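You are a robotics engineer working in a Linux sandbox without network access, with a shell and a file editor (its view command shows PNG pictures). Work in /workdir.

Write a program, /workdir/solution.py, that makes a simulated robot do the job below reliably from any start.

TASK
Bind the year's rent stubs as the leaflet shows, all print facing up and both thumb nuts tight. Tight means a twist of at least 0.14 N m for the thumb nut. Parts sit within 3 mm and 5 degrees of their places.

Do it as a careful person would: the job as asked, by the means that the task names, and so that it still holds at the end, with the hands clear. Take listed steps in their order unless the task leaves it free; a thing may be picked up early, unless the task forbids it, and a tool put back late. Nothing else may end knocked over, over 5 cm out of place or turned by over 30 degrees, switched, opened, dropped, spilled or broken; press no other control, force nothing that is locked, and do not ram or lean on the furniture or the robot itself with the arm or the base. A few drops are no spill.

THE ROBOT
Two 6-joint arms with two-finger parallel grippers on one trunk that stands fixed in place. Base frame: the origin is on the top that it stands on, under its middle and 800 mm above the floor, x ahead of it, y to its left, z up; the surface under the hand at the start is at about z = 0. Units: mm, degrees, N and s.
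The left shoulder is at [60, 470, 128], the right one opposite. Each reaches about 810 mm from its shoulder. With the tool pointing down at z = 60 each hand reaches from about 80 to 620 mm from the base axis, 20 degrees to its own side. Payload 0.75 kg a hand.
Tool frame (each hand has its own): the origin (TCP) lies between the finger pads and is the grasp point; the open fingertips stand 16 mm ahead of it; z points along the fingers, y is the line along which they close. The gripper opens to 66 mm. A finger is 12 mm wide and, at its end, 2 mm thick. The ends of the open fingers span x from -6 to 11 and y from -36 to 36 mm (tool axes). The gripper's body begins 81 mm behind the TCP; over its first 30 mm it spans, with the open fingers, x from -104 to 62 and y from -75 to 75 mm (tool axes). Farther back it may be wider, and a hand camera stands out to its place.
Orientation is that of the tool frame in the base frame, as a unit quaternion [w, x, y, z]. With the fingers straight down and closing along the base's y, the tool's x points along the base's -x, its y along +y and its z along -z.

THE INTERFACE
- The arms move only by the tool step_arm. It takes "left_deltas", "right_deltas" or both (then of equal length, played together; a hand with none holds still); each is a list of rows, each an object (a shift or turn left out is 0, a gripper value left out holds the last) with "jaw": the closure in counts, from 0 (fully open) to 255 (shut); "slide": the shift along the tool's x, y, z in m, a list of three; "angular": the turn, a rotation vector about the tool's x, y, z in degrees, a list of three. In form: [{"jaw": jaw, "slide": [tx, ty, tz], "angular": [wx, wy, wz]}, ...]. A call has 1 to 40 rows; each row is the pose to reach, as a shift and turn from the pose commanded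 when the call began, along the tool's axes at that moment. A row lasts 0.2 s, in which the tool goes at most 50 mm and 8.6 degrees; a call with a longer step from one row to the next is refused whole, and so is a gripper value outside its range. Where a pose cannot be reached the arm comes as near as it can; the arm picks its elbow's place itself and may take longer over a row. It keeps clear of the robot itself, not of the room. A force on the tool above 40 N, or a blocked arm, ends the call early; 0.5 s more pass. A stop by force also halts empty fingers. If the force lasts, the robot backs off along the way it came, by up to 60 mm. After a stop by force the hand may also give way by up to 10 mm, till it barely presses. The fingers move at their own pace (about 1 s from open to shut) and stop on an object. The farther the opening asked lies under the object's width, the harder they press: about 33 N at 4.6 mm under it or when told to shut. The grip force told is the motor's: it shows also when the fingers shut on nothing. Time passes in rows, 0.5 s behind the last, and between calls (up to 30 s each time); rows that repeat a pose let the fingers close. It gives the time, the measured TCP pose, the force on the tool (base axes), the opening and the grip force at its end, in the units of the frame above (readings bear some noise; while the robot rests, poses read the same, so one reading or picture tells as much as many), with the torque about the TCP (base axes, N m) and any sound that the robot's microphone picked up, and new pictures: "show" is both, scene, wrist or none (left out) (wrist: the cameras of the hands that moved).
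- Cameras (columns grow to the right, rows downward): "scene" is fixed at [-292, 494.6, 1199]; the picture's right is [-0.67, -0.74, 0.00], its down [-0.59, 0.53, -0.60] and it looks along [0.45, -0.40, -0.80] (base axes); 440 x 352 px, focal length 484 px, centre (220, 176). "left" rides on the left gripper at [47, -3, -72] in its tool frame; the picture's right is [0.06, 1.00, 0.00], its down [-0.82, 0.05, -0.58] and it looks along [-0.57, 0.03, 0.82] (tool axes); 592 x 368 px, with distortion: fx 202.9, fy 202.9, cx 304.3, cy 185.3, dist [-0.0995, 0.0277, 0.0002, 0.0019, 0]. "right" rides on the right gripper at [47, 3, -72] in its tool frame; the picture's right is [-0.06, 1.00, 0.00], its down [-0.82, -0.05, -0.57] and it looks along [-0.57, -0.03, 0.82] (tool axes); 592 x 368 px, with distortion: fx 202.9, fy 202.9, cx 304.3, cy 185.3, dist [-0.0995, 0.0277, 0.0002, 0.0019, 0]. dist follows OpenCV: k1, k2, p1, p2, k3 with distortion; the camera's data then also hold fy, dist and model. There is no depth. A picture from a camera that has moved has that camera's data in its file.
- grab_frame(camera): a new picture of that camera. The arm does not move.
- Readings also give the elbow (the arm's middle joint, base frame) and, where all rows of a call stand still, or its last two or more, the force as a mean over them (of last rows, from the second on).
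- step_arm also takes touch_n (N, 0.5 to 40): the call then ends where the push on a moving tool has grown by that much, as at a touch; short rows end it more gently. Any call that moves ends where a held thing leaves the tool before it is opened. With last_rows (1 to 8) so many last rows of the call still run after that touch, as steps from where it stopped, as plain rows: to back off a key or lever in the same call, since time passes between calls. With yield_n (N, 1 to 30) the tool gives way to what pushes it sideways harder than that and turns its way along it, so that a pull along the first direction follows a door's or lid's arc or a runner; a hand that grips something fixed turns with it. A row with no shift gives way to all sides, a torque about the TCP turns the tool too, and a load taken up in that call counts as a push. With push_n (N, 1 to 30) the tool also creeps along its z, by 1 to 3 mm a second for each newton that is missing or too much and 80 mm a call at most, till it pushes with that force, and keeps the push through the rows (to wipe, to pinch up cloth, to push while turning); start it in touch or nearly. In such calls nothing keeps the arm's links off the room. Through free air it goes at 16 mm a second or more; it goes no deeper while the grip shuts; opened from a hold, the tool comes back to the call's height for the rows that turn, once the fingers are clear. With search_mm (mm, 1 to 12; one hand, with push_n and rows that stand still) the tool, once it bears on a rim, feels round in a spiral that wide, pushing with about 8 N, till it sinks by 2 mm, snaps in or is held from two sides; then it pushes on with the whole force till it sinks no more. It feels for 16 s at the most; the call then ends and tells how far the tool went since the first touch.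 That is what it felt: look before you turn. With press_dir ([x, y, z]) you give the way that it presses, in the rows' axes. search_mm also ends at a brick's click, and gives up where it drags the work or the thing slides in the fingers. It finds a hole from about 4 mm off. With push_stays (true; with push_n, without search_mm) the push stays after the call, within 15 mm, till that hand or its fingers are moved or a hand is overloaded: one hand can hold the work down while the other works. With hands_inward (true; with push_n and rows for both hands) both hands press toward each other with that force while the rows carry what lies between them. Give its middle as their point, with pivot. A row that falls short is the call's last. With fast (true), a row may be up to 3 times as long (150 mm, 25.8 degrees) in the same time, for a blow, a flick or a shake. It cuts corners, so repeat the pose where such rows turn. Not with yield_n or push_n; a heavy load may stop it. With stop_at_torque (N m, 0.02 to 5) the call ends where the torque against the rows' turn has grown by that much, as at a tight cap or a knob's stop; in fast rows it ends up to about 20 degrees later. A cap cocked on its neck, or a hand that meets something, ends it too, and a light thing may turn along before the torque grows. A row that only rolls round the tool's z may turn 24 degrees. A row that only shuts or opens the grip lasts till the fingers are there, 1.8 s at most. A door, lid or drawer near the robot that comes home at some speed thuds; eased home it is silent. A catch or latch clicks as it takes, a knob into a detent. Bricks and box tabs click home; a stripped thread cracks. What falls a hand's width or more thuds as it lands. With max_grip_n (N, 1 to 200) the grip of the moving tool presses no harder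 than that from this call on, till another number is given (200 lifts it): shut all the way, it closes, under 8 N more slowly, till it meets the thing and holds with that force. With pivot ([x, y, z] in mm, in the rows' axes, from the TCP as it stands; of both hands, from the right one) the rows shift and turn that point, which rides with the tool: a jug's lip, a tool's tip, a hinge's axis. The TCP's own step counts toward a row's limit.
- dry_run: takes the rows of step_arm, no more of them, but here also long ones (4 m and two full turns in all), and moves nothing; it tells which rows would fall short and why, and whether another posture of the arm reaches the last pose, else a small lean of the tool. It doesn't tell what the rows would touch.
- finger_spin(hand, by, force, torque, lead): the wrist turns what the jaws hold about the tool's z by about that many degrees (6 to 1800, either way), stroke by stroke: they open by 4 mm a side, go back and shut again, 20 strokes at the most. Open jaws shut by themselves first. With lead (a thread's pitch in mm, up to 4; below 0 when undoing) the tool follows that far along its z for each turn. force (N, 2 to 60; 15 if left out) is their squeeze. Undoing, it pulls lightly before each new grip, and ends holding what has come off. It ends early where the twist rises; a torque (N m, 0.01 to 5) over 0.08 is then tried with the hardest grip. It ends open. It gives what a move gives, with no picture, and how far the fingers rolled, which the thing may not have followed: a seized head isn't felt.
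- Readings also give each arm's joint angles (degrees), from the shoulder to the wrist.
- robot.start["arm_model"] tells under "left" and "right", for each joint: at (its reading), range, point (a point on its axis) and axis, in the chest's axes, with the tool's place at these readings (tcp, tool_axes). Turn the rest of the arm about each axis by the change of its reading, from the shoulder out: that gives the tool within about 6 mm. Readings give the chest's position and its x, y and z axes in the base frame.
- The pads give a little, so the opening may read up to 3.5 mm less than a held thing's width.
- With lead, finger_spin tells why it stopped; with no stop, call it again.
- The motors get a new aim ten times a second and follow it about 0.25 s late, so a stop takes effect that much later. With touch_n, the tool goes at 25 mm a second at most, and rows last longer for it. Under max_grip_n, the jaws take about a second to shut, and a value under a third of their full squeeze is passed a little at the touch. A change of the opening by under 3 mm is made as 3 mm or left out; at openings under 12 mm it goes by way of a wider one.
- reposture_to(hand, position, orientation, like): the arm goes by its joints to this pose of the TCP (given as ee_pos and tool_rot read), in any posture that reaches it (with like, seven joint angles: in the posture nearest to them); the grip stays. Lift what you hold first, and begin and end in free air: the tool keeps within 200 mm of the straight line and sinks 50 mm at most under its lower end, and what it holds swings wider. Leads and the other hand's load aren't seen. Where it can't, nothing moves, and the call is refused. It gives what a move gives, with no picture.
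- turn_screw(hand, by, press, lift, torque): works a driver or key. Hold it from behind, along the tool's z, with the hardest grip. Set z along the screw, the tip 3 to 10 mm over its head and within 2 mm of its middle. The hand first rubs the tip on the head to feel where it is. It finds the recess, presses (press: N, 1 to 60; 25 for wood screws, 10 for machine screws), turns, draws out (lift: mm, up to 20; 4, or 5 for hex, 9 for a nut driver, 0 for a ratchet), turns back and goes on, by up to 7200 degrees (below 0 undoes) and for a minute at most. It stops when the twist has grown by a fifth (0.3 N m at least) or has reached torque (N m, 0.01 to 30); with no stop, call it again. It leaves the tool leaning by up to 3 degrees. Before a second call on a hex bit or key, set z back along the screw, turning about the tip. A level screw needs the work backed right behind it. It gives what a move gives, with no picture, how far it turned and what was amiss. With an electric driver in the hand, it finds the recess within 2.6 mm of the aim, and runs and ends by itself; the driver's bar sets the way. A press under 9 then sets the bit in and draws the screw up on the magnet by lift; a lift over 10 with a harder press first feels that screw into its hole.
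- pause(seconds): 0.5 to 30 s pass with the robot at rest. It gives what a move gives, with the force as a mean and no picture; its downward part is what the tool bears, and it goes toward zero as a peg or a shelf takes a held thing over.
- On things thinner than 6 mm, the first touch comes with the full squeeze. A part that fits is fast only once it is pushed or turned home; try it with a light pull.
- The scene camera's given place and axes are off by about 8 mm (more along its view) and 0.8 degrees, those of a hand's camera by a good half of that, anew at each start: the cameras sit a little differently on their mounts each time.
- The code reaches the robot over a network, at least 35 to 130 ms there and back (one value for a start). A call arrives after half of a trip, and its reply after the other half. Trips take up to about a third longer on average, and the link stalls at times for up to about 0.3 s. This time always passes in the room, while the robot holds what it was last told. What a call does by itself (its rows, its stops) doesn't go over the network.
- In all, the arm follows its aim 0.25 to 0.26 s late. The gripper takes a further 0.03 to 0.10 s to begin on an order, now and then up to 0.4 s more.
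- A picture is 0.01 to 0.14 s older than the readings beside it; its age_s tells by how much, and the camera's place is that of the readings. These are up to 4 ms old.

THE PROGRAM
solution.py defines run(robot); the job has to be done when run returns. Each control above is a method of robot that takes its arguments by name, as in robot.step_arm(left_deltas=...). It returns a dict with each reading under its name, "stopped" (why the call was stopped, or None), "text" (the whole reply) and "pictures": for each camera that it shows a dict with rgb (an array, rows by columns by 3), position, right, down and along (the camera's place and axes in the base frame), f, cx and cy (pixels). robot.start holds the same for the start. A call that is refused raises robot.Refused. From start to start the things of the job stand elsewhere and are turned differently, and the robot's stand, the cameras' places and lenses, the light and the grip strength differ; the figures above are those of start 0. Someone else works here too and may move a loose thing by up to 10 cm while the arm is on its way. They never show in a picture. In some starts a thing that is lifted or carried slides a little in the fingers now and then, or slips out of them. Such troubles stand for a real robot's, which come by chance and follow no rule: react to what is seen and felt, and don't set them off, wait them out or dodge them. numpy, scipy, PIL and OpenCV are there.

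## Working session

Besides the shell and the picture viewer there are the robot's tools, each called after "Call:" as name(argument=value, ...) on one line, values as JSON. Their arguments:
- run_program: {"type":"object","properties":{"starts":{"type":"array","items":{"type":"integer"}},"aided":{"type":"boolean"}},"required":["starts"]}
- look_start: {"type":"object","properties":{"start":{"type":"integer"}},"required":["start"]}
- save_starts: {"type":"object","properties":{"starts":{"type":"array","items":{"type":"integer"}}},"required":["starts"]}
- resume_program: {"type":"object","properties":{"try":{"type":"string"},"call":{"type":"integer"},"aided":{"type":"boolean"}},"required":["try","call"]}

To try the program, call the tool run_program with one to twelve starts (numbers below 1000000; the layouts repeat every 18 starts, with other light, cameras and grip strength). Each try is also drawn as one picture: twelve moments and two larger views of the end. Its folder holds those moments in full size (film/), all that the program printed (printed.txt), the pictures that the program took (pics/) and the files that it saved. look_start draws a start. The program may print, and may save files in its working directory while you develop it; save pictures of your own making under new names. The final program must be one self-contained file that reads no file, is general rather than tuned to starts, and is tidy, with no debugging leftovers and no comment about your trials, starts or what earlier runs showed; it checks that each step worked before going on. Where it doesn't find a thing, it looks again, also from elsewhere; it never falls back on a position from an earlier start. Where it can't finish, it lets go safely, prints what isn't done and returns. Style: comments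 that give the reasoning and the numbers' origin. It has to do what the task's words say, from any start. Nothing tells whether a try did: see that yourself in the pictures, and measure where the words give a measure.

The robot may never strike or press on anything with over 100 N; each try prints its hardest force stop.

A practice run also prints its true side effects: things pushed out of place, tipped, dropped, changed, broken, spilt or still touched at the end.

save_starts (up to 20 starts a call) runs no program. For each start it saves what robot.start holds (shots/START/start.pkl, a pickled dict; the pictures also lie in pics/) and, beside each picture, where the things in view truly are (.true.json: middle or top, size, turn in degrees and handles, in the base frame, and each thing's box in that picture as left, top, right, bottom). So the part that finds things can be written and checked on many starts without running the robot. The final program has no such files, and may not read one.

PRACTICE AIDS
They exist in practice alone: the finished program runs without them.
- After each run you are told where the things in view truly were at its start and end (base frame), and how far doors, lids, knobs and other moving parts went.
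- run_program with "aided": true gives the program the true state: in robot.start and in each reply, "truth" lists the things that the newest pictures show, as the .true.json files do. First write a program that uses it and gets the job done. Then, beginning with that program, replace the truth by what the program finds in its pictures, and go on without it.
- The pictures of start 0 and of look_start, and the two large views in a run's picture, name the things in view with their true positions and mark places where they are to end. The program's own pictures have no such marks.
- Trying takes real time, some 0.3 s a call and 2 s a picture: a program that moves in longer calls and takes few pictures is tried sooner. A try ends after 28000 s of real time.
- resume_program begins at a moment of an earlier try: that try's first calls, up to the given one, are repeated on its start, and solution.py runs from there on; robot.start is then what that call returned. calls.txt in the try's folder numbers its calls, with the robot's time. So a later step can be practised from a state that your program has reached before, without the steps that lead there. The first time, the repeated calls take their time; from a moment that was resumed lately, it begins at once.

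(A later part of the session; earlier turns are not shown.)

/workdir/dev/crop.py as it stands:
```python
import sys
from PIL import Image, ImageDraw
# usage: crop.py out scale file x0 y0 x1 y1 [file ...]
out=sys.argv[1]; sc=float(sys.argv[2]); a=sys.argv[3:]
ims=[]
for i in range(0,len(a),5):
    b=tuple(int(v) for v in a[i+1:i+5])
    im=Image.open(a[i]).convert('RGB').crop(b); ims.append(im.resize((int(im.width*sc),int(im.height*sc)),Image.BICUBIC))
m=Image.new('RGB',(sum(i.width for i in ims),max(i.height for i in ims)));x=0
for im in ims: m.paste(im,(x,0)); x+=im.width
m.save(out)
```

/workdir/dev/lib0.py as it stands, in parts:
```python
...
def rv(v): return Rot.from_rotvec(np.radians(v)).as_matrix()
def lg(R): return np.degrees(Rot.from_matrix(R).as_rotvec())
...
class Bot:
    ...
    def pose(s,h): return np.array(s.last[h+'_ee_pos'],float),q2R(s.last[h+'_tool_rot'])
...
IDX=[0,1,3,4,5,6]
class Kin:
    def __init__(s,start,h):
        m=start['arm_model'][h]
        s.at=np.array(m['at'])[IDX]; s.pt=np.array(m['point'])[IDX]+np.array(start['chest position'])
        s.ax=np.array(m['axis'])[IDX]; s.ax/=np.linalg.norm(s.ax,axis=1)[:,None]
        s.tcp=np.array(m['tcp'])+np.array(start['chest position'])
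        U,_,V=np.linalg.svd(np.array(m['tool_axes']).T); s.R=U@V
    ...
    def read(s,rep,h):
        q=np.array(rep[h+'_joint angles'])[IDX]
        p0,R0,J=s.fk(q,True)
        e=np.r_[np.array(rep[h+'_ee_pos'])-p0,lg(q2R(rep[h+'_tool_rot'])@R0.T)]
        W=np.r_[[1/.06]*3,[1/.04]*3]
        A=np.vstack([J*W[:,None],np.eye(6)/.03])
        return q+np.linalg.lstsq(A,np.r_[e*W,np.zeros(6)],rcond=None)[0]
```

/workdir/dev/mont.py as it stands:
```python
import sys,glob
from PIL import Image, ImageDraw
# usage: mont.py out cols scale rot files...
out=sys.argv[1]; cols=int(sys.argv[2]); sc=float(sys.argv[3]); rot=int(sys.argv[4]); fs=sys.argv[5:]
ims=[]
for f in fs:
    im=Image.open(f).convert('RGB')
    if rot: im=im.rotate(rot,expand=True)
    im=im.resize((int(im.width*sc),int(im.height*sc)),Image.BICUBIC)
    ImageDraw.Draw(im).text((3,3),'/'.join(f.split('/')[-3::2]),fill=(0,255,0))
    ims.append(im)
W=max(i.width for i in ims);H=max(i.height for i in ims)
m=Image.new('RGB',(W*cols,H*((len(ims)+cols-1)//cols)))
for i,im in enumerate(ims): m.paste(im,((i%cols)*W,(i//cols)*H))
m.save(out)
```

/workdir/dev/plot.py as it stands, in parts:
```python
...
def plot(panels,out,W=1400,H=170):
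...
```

View /workdir/pics/a.png

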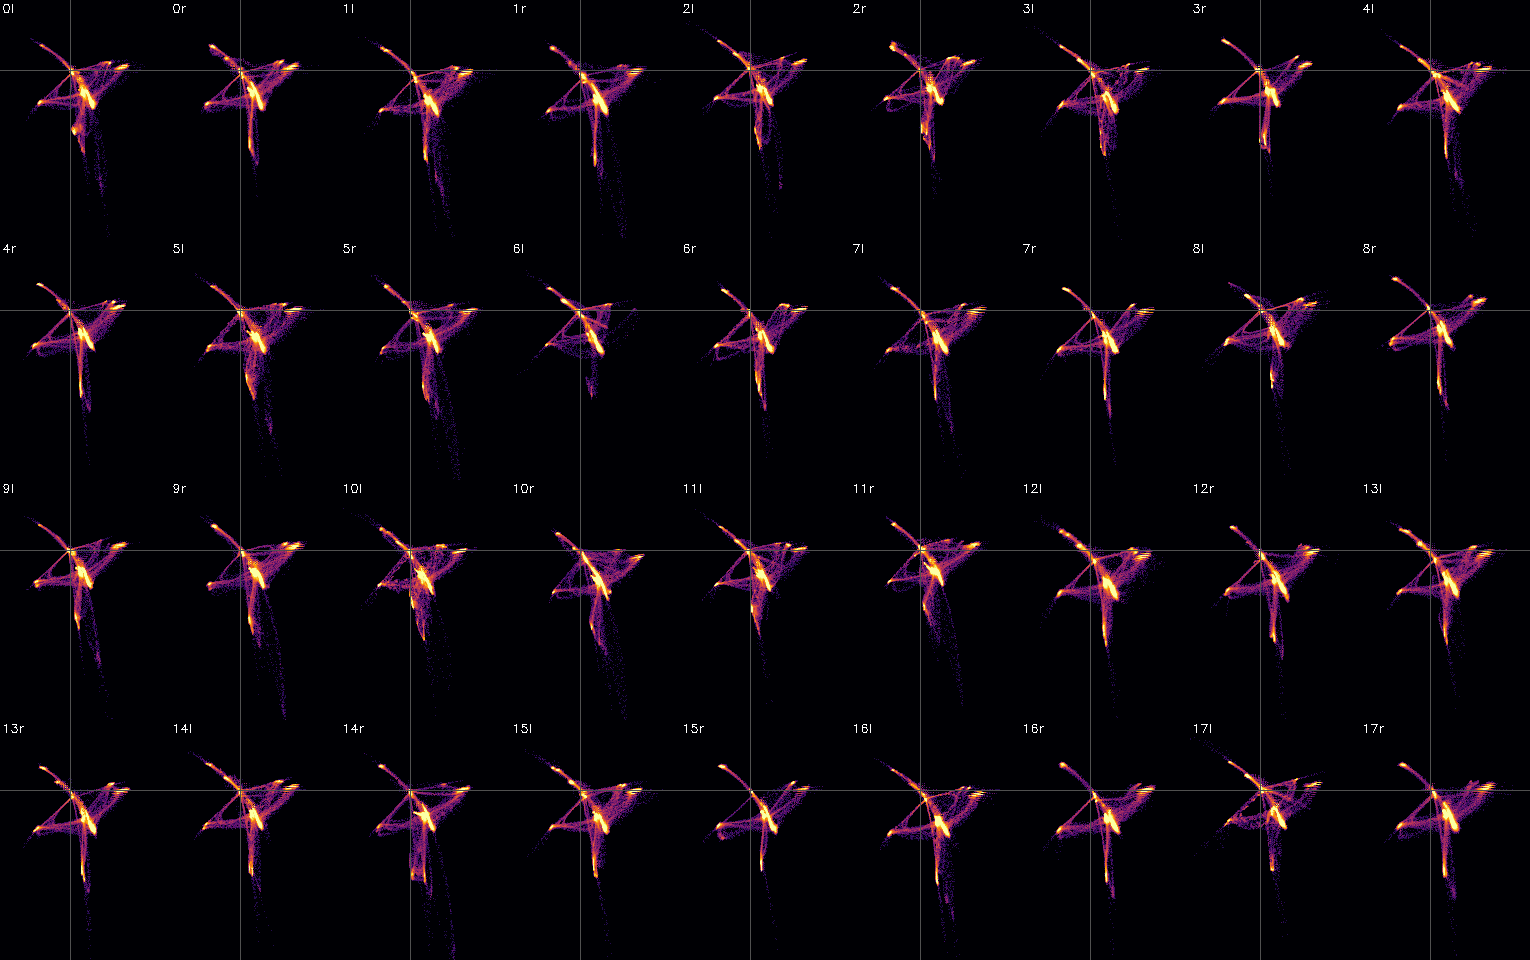

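View /workdir/pics/b.png

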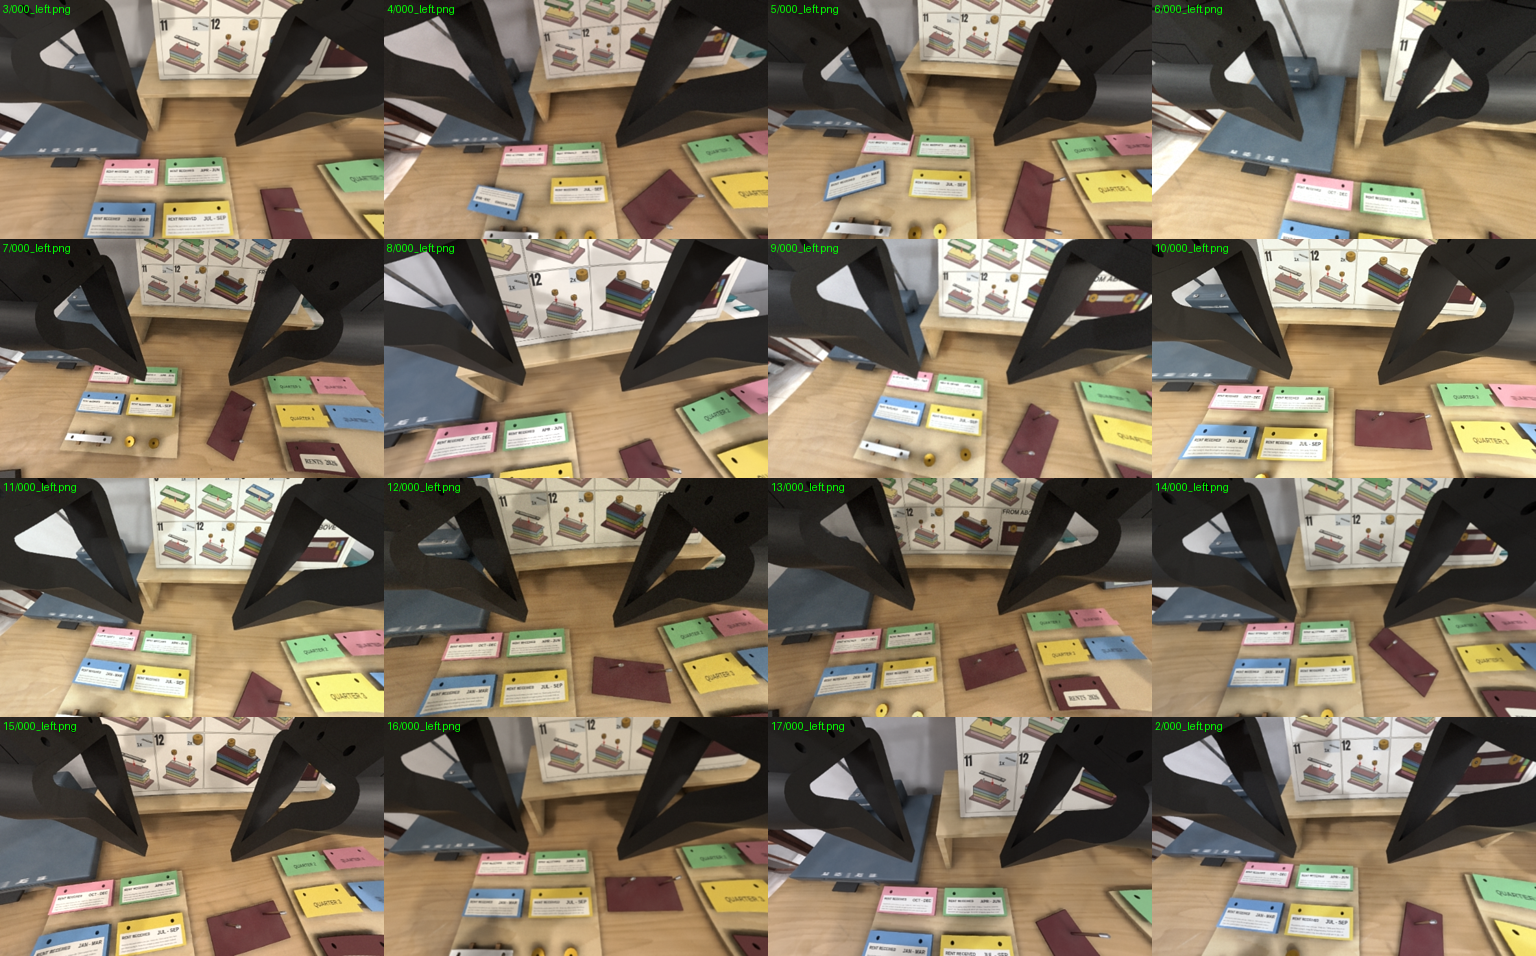

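```bash
cd /workdir; cat > dev/vis0.py <<'EOF'
import sys; sys.path.insert(0,'/workdir/dev')
from lib0 import *
from scipy.ndimage import map_coordinates
CENT={'wood':(0.21,-0.27),'white':(0.02,-0.04),'pink':(0.42,0.07),'maroon':(0.55,0.04),'green':(-0.31,-0.33),'blue':(-0.25,0.22),'yellow':(0.09,-0.70),'brass':(0.28,-1.15)}
def classes(rgb):
    im=cv2.GaussianBlur(rgb,(0,0),0.8).astype(np.float32)+2
    a=np.log(im[...,0]/im[...,1]); b=np.log(im[...,2]/im[...,1]); v=im.max(2)
    lit=v>42
    M={}
    M['red']=lit&(a+0.9*b>0.25)&(a>0.2)
    M['green']=lit&(a<-0.12)&(b<-0.12)
    M['blue']=lit&(a<-0.1)&(b>0.1)
    M['yellow']=lit&(b+1.3*a<-0.25)&(b<-0.35)&(a>-0.1)
    M['dark']=(v<75)&(np.abs(a)<0.22)&(b>-0.45)
    return M
class Pic:
    def __init__(s,p):
        s.rgb=p['rgb']; s.f=p['f']; s.c=np.array([p['cx'],p['cy']]); s.d=np.array(p['dist'])
        s.R0=np.array([p['right'],p['down'],p['along']]).T; U,_,V=np.linalg.svd(s.R0); s.R0=U@V
        s.p0=np.array(p['position'],float); s.R=s.R0.copy(); s.p=s.p0.copy()
        s.M=classes(s.rgb); s.im=s.rgb.astype(np.float32)
    def pc(s,Y,f=None,c=None,d=None):
        f=s.f if f is None else f; c=s.c if c is None else c; d=s.d if d is None else d
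        z=np.maximum(Y[...,2],1e-3); x=Y[...,0]/z; y=Y[...,1]/z; r=x*x+y*y
        k=1+d[0]*r+d[1]*r*r
        return np.stack([x*k+2*d[2]*x*y+d[3]*(r+2*x*x),y*k+d[2]*(r+2*y*y)+2*d[3]*x*y],-1)*f+c
    def proj(s,X,R=None,p=None):
        return s.pc((X-(s.p if p is None else p))@(s.R if R is None else R))
    def inside(s,u,m=2):
        return (u[...,0]>m)&(u[...,0]<s.im.shape[1]-1-m)&(u[...,1]>m)&(u[...,1]<s.im.shape[0]-1-m)
    def samp(s,img,u):
        sh=u.shape[:-1]; u=u.reshape(1,-1,2).astype(np.float32)
        out=[cv2.remap(img,u[:,i:i+30000],None,cv2.INTER_LINEAR,borderMode=cv2.BORDER_REPLICATE) for i in range(0,u.shape[1],30000)]
        return np.concatenate(out,1).reshape(sh+img.shape[2:])
DIM={'back':(150,68,0,4),'block':(120,52,8,19),'divider':(120,52,15,17),'cover':(120,52,15,18)}
def objs_from_truth(truth):
    O=[]; cols={'block':['red','yellow','green','blue'],'divider':['red','yellow','green','blue']}
    for t in truth:
        k=t['name'].split()[-1]
        if k in DIM:
            col=cols[k].pop(0) if k in cols else 'red'
            c=np.array(t['centre'][:2]); y=t['yaw']
            if k=='divider': c=c-4.5*np.array([np.cos(np.radians(y)),np.sin(np.radians(y))])
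            O.append(dict(kind=k,col=col,pose=np.r_[c,y],true=np.r_[c,y]))
    return O
def toW(pose,X): return X@rv([0,0,pose[2]]).T+np.r_[pose[:2],0]
def silhouette(o,cam,step=5):
    L,W,z0,z1=DIM[o['kind']]; c=rv([0,0,-o['pose'][2]])@(cam-np.r_[o['pose'][:2],0])
    X=[];N=[];S=[]
    for ax,h,g in ((0,L/2,W/2),(1,W/2,L/2)):
        for sg in (1,-1):
            if o['kind']=='divider' and ax==0 and sg==1: continue
            t=np.arange(-g+3,g-2.9,step); P=np.zeros((len(t),3)); P[:,ax]=sg*h; P[:,1-ax]=t
            low=sg*c[ax]>h; P[:,2]=z0 if low else z1
            n=np.zeros((len(t),3)); n[:,ax]=sg
            X.append(P);N.append(n);S+= [low]*len(t)
    return np.vstack(X),np.vstack(N),np.array(S)
def measure(P,o,r):
    X,N,S=silhouette(o,P.p); Xw=toW(o['pose'],X); Nw=N@rv([0,0,o['pose'][2]]).T
    u=P.proj(Xw); t=P.proj(Xw+np.cross([0,0,1],Nw))-u; t/=np.linalg.norm(t,axis=1)[:,None]+1e-9
    n=np.c_[t[:,1],-t[:,0]]; n*=np.sign(((P.proj(Xw+Nw)-u)*n).sum(1))[:,None]
    Y=(Xw-P.p)@P.R
    ok=P.inside(u,5)&(Y[:,2]>30)&(np.hypot(Y[:,0],Y[:,1])<1.7*Y[:,2])
    if not ok.any(): return None
    X,N,S,u,t,n=X[ok],N[ok],S[ok],u[ok],t[ok],n[ok]
    d=np.arange(-r-4,r+4.01,0.5)
    U=u[:,None,None]+d[None,:,None,None]*n[:,None,None]+np.array([-1.5,-.5,.5,1.5])[None,None,:,None]*t[:,None,None]
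    m=P.samp(P.M[o['col']].astype(np.float32),U).mean(2); c=P.samp(P.im,U).mean(2); dk=P.samp(P.M['dark'].astype(np.float32),U).mean(2)
    k=np.arange(8,len(d)-8)
    sc=np.stack([m[:,i-5:i].mean(1)-m[:,i+1:i+6].mean(1) for i in k],1)-0.1*np.abs(d[k])/r
    i=k[sc.argmax(1)]; ok=sc.max(1)>0.6; a=np.arange(len(i))
    w=c[a[:,None],i[:,None]+np.arange(-8,9)]
    ok&=dk[a[:,None],i[:,None]+np.arange(2,9)].max(1)<0.3
    # chroma profile: linear in RGB and blind to shading of the outside colour
    ci=w[:,1:4].mean(1); co=w[:,-4:-1].mean(1)
    e=ci-co*((ci*co).sum(1)/(co*co).sum(1))[:,None]
    pr=(w*e[:,None]).sum(2)/(ci*e).sum(1)[:,None]
    off=d[i]+(np.clip(pr[:,3:-3],-.2,1.2).sum(1)-5.5)*0.5
    return dict(X=X[ok],N=N[ok],S=S[ok],u=(u+n*off[:,None])[ok],n=n[ok])
def coarse(P,O):
    X=[];C=[];Wt=[]
    for o in O:
        L,W,z0,z1=DIM[o['kind']]
        for g,w in ((-3,1),(9,-1)):
            t=np.linspace(-1,1,7)
            Q=np.vstack([np.c_[t*(L/2+g),0*t+sg*(W/2+g)] for sg in (1,-1)]+[np.c_[0*t[::2]+sg*(L/2+g),t[::2]*(W/2+g)] for sg in (1,-1)])
            X.append(toW(o['pose'],np.c_[Q,np.full(len(Q),z1)])); C+=[list(P.M).index(o['col'])]*len(Q); Wt+=[w*(1 if w>0 else .5)]*len(Q)
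    X=np.vstack(X);C=np.array(C);Wt=np.array(Wt)
    M=np.stack([cv2.GaussianBlur(m.astype(np.float32),(0,0),2.5) for m in P.M.values()])
    def score(R,p):
        Y=(X-p)@R; u=P.pc(Y); ok=P.inside(u,1)&(Y[:,2]>30)&(np.hypot(Y[:,0],Y[:,1])<1.7*Y[:,2]); u=u[ok].round().astype(int)
        return (M[C[ok],u[:,1],u[:,0]]*Wt[ok]).sum()
    best=max(((score(P.R@rv([a,b,c]),P.p),(a,b,c)) for a in np.arange(-8,8.1,1.33) for b in np.arange(-8,8.1,1.33) for c in (-4,0,4)))
    P.R=P.R@rv(best[1]); s0=best[0]; rs=np.random.RandomState(0)
    for i in range(1500):
        k=rs.choice([1,.4]); dp=rs.randn(3)*3*k
        R=P.R@rv(rs.randn(3)*.7*k); 
        if i%2: R=rv(np.degrees(np.cross(dp,P.R[:,2]))/max(P.p[2],50)*.8)@R
        s1=score(R,P.p+dp)
        if s1>s0: s0=s1;P.R=R;P.p=P.p+dp
    return s0
def fitcam(P,O,ranges=(8,5,3,2)):
    for r in ranges:
        ms=[(o,measure(P,o,r)) for o in O]; ms=[(o,m) for o,m in ms if m is not None and len(m['X'])>4]
        if not ms: return None
        X=np.vstack([toW(o['pose'],m['X']) for o,m in ms]); u=np.vstack([m['u'] for o,m in ms]); n=np.vstack([m['n'] for o,m in ms])
        for it in range(5):
            f=lambda x:((P.proj(X,rv(x[3:])@P.R,P.p+x[:3])-u)*n).sum(1)
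            e=f(np.zeros(6)); J=np.array([(f(d*1e-2)-e)/1e-2 for d in np.eye(6)]).T
            w=1/(1+(e/(r*.3))**2); H=J.T@(J*w[:,None])+np.eye(6)*1e-2
            x=-np.linalg.solve(H,J.T@(w*e)); P.R=rv(x[3:])@P.R; P.p=P.p+x[:3]
    P.ms=ms; P.H=H
    return len(e),np.median(np.abs(e))
def draw(P,O,sc=2):
    im=cv2.resize(P.rgb,None,fx=sc,fy=sc,interpolation=cv2.INTER_CUBIC)
    for o in O:
        X,_,_=silhouette(o,P.p); Xw=toW(o['pose'],X); Y=(Xw-P.p)@P.R
        for u in P.proj(Xw)[(Y[:,2]>30)&(np.hypot(Y[:,0],Y[:,1])<1.7*Y[:,2])]: cv2.circle(im,tuple(((u+.5)*sc-.5).round().astype(int).tolist()),1,(0,255,255),-1)
    for o,m in getattr(P,'ms',[]):
        for u in m['u']: cv2.circle(im,tuple(((u+.5)*sc-.5).round().astype(int).tolist()),1,(255,0,0),-1)
    return im
EOF
cat > dev/t.py <<'EOF'
import sys; sys.path.insert(0,'dev')
from vis0 import *
import json
run=sys.argv[1]
L=pickle.load(open(f'runs/{run}/log.pkl','rb'))
O=objs_from_truth(L[0][2]['truth']); out=[]; last=None
for n,kw,rep in L:
    if 'left_ee_pos' in rep: last=rep
    if n=='grab_frame' and kw['camera']!='scene':
        h=kw['camera']; P=Pic(rep['pictures'][h]); s=coarse(P,O); r=fitcam(P,O)
        print(h[0],np.array(last[h+'_joint angles'])[IDX].round(),r and (r[0],round(r[1],2)),P.p-P.p0,lg(P.R@P.R0.T),'cam',lg(P.R0.T@P.R))
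        P.h=h; P.rep={k:v for k,v in last.items() if k!='pictures'}; out.append(P)
pickle.dump((O,out,L[0][2]),open(f'dev/fit_{run}.pkl','wb'))
cv2.imwrite('pics/a.png',np.vstack([np.hstack([draw(out[i],O,1.3) for i in row]) for row in ((0,5),(17,20),(35,48))])[...,::-1])
EOF
python3 dev/t.py 006_start0 | sed 's/  */ /g'
```

```text
l [43. -4. 94. 0. 90. 42.] (261, np.float64(0.55)) [ 2.84 -1.19 -2.48] [ 0.37 -0.06 4.49] cam [-0.08 2.87 -3.47]
l [ 39. 1. 101. 0. 77. 39.] (248, np.float64(0.43)) [ 8.55 -4.14 0.05] [0.72 1.12 4.63] cam [ 1.02 3.34 -3.31]
l [41. 12. 96. -0. 72. 41.] (196, np.float64(0.43)) [ 5.15 -4.39 0.1 ] [0.76 0.38 4.32] cam [ 0.39 3.11 -3.1 ]
l [49. 7. 97. 0. 76. 94.] (201, np.float64(0.43)) [ 4.46 -3.05 -6.07] [1.42 0.24 4.72] cam [-0.9 3.64 -3.2 ]
l [ 43. -2. 108. 0. 75. 133.] (157, np.float64(0.44)) [-6.9 2.5 -7.28] [ 0.66 -1.63 4.33] cam [-0.57 1.14 -4.5 ]
l [ 44. 12. 99. 0. 69. 135.] (177, np.float64(0.3)) [0.08 7.04 0.07] [-0.9 0.25 4.61] cam [ 0.88 2.91 -3.59]
l [ 40. -10. 127. 0. 63. 130.] (100, np.float64(0.15)) [ 3.85 5.78 -0.49] [-0.6 1.28 4.67] cam [ 0.48 3.74 -3.09]
l [ 30. 0. 118. 0. 62. 120.] (102, np.float64(0.28)) [ 3.21 5.08 -1.04] [-0.18 1. 4.63] cam [ 0.13 3.47 -3.22]
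l [ 54. 6. 112. -0. 62. 144.] (119, np.float64(0.41)) [ 2.81 6.19 -0.32] [-0.56 1.05 4.49] cam [ 0.49 3.5 -3.03]
l [ 44. -1. 108. 0. 73. 174.] (151, np.float64(0.5)) [-3.33 4.54 -1.48] [-0.56 0.36 4.68] cam [ 0.16 3.27 -3.42]
l [ 42. -2. 107. 0. 75. 89.] (193, np.float64(0.49)) [ 3.48 0.3 -1.12] [0.53 0.46 4.58] cam [-0.09 3.2 -3.35]
l [ 42. -2. 107. 0. 75. -3.] (299, np.float64(0.5)) [ 2.21 -5.61 -0.8 ] [ 0.22 -0.13 4.54] cam [ 0.05 2.85 -3.53]
l [ 42. -2. 108. 0. 74. -47.] (451, np.float64(0.41)) [-3.72 -5.67 -1.55] [-0.28 -0.61 4.53] cam [-0.3 3.11 -3.35]
l [ 49. 8. 105. 0. 67. -42.] (416, np.float64(0.38)) [-4.34 -6.85 -0.72] [-0.2 -0.77 4.64] cam [-0.25 3.26 -3.38]
l [ 67. 34. 54. -1. 92. -23.] (339, np.float64(0.22)) [-1.87 -5.41 2.61] [-0.12 -0.22 4.35] cam [-0.08 2.65 -3.46]
l [67. 34. 55. -0. 91. 22.] (316, np.float64(0.33)) [ 3.54 -4.84 2.22] [0.15 0.28 4.38] cam [ 0.34 2.45 -3.62]
l [ 67. 35. 44. 0. 101. 67.] (361, np.float64(0.36)) [7.93 0.3 1.54] [0.21 0.92 4.25] cam [ 0.95 2.64 -3.33]
l [67. 34. 58. 0. 87. 67.] (243, np.float64(0.33)) [ 6.45 -2.1 1.98] [0.36 0.82 4.43] cam [ 0.78 2.9 -3.38]
l [ 67. 34. 57. -0. 91. 112.] (271, np.float64(0.42)) [10.3 5.1 3.83] [-0.38 2.16 4.36] cam [ 1.76 3.65 -2.72]
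l [ 67. 34. 43. 0. 102. 156.] (195, np.float64(0.33)) [-3.13 16.18 4.89] [-2.34 0.2 4.22] cam [ 2.29 2.64 -3.33]
l [ 67. 34. 58. 0. 87. 157.] (219, np.float64(0.42)) [8.71 9.27 3.31] [-1.17 2.89 4.53] cam [ 0.99 5. -2.07]
l [ 66. 34. 58. 0. 89. 174.] (104, np.float64(0.29)) [-1.66 12.01 4.55] [-1.96 0.42 4.26] cam [ 1.7 3.35 -2.84]
l [ 66. 34. 58. 0. 89. 174.] (105, np.float64(0.3)) [-3.39 13.38 4.95] [-2.35 -0.04 4.22] cam [ 2.22 3.1 -2.97]
l [ 68. 44. 38. -4. 108. 159.] (178, np.float64(0.45)) [11.39 9.13 4.44] [-0.94 2.64 4.89] cam [ 0.62 5.39 -1.54]
l [ 64. 39. 48. 9. 98. 154.] (172, np.float64(0.32)) [ 3.71 11.19 3.77] [-0.85 1.4 4.42] cam [ 1.51 3.67 -2.54]
l [ 65. 26. 68. 5. 77. 154.] (225, np.float64(0.44)) [8.97 6.46 1.57] [-0.44 3.5 4.54] cam [ 0.35 5.12 -2.6 ]
l [63. 26. 69. 0. 83. 54.] (305, np.float64(0.34)) [ 6.79 -2.2 1.65] [0.18 0.94 4.34] cam [ 0.86 2.63 -3.48]
l [63. 30. 74. -0. 76. 53.] (183, np.float64(0.39)) [ 5.62 -2.94 1.54] [0.22 0.52 4.36] cam [ 0.54 2.66 -3.45]
l [62. 31. 77. 0. 72. 53.] (147, np.float64(0.32)) [ 5.41 -3.53 1.28] [0.31 0.4 4.46] cam [ 0.44 2.78 -3.5 ]
l [62. 32. 78. 0. 70. 53.] (120, np.float64(0.27)) [ 5.82 -3.82 1.12] [0.3 0.41 4.45] cam [ 0.44 2.76 -3.5 ]
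l [62. 28. 68. -0. 86. 62.] (258, np.float64(0.29)) [ 5.65 -1.99 1.18] [0.37 0.35 4.41] cam [ 0.49 2.81 -3.4 ]
r [ 43. -11. 102. 0. 89. 43.] (412, np.float64(0.27)) [-6.37 4.51 4.65] [ 2.65 1.92 -5.95] cam [ 2.07 -1.3 6.33]
r [ 40. -4. 106. 0. 77. 41.] (248, np.float64(0.31)) [-11.78 4.33 1.3 ] [ 2.76 0.17 -6.59] cam [ 0.29 -1.61 6.95]
r [ 41. 7. 104. 0. 71. 41.] (209, np.float64(0.3)) [-8.98 2.77 3.06] [ 2.73 0.42 -6.97] cam [ 0.64 -1.73 7.27]
r [ 51. 1. 104. -0. 74. 95.] (244, np.float64(0.18)) [-2.54 3.28 4.96] [ 2.48 1.75 -6.44] cam [ 2.98 -3.44 5.48]
r [ 44. -8. 114. -0. 74. 133.] (193, np.float64(0.2)) [0.67 0.52 4.24] [ 3. 1.3 -6.55] cam [ 2.92 -4.97 4.52]
r [ 45. 7. 107. 0. 67. 136.] (222, np.float64(0.2)) [4.37 0.53 5.01] [ 2.38 1.8 -7.19] cam [ 2.26 -5.77 4.71]
r [ 40. -16. 132. 0. 63. 130.] (112, np.float64(0.16)) [5.14 3.5 4.94] [ 2.1 2.1 -7.4] cam [ 1.95 -6.03 4.84]
r [ 29. -5. 124. 0. 62. 119.] (109, np.float64(0.19)) [4.66 1.62 4.72] [ 2.84 1.23 -7.51] cam [ 2.8 -5.42 5.36]
r [ 55. 1. 118. -0. 61. 145.] (164, np.float64(0.25)) [3.82 2.67 3.74] [ 1.5 2. -7.3] cam [ 1.37 -5.91 4.75]
r [ 44. -6. 115. 0. 72. 173.] (180, np.float64(0.17)) [ 5.32 -2.65 3.11] [ 2.54 2.25 -6.9 ] cam [ 0.4 -6.77 3.62]
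r [ 43. -8. 114. 0. 74. 91.] (222, np.float64(0.21)) [-3.47 4.48 3.99] [ 2.63 1.14 -6.57] cam [ 2.78 -3.15 5.81]
r [ 43. -8. 114. 0. 74. -2.] (305, np.float64(0.24)) [-8.66 -1.94 1.68] [ 3.18 1.98 -6.7 ] cam [-0.63 -0.88 7.6 ]
r [ 43. -8. 114. -0. 74. -46.] (406, np.float64(0.26)) [-6.67 -6.01 -0.26] [ 2.89 2.37 -6.75] cam [-2.69 -1.84 6.99]
r [ 50. 2. 112. -0. 66. -40.] (348, np.float64(0.3)) [-7.83 -6.79 0.29] [ 2.32 2.14 -7.34] cam [-2.14 -2.42 7.3 ]
r [ 67. 33. 57. -0. 90. -24.] (222, np.float64(0.33)) [ 3.93 -5.7 1.65] [ 1.09 4.84 -5.78] cam [-0.76 0.69 7.54]
r [67. 34. 57. 0. 90. 21.] (271, np.float64(0.28)) [-6.02 -2.67 2.07] [ 1.49 2.69 -6.01] cam [ 1.02 -1.04 6.59]
r [ 66. 33. 47. 0. 100. 66.] (436, np.float64(0.35)) [-2.74 1.24 4.03] [ 1.55 2.78 -5.2 ] cam [ 2.94 -1.83 5.01]
r [66. 32. 61. 0. 87. 67.] (329, np.float64(0.32)) [-6.6 2.97 3.05] [ 1.28 1.85 -6.1 ] cam [ 1.86 -2.6 5.66]
r [ 66. 32. 59. 0. 89. 111.] (306, np.float64(0.28)) [0.72 3.73 3.62] [ 1.21 2.47 -5.99] cam [ 2.59 -4.31 4.25]
r [ 66. 32. 46. 0. 100. 156.] (303, np.float64(0.22)) [5.84 0.44 5.05] [ 1.55 2.96 -5.15] cam [ 1.32 -5.43 2.56]
r [ 66. 32. 61. 0. 86. 156.] (301, np.float64(0.25)) [6.71 1.47 3.22] [ 1.24 2.95 -6.13] cam [ 1. -5.93 3.41]
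r [ 66. 32. 60. 0. 87. 173.] (191, np.float64(0.23)) [4.13 0.75 2.75] [ 1.01 2.05 -6.06] cam [ 0.27 -5.34 3.66]
r [ 66. 32. 60. 0. 88. 173.] (200, np.float64(0.23)) [ 8.7 -0.37 2.67] [ 1.27 3.21 -6.13] cam [ 0.12 -6.36 3. ]
r [ 65. 26. 71. 4. 75. 157.] (283, np.float64(0.28)) [ 7.39 -0.11 5.05] [ 1.45 3.62 -6.32] cam [ 1.11 -6.12 4.06]
r [ 63. 34. 53. 9. 96. 154.] (267, np.float64(0.24)) [5.96 0.37 5.1 ] [ 0.91 2.68 -5.75] cam [ 1.68 -5.41 2.99]
r [ 68. 41. 42. -3. 105. 156.] (280, np.float64(0.21)) [4.63 1.59 2.33] [ 1.3 1.84 -5.38] cam [ 1.19 -5.14 2.48]
```

View /workdir/pics/a.png

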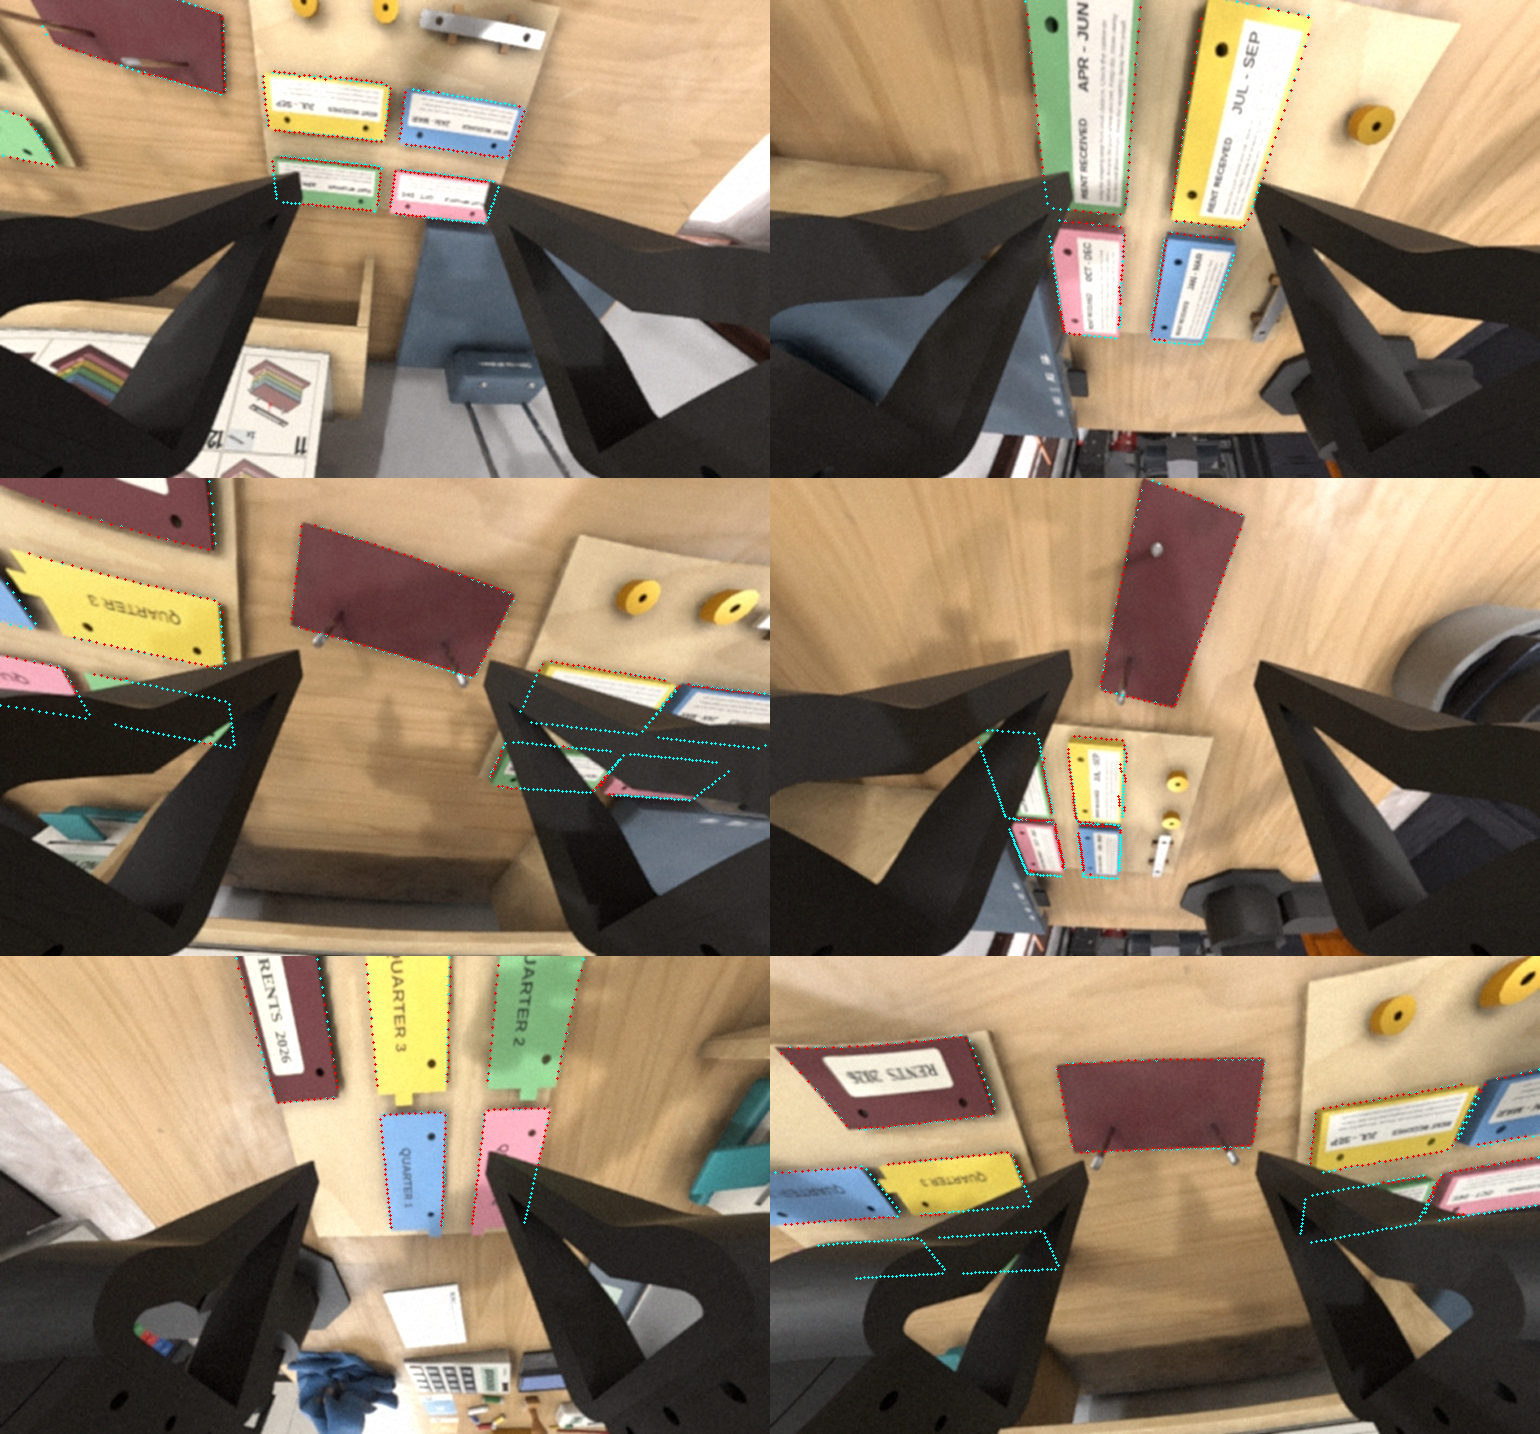

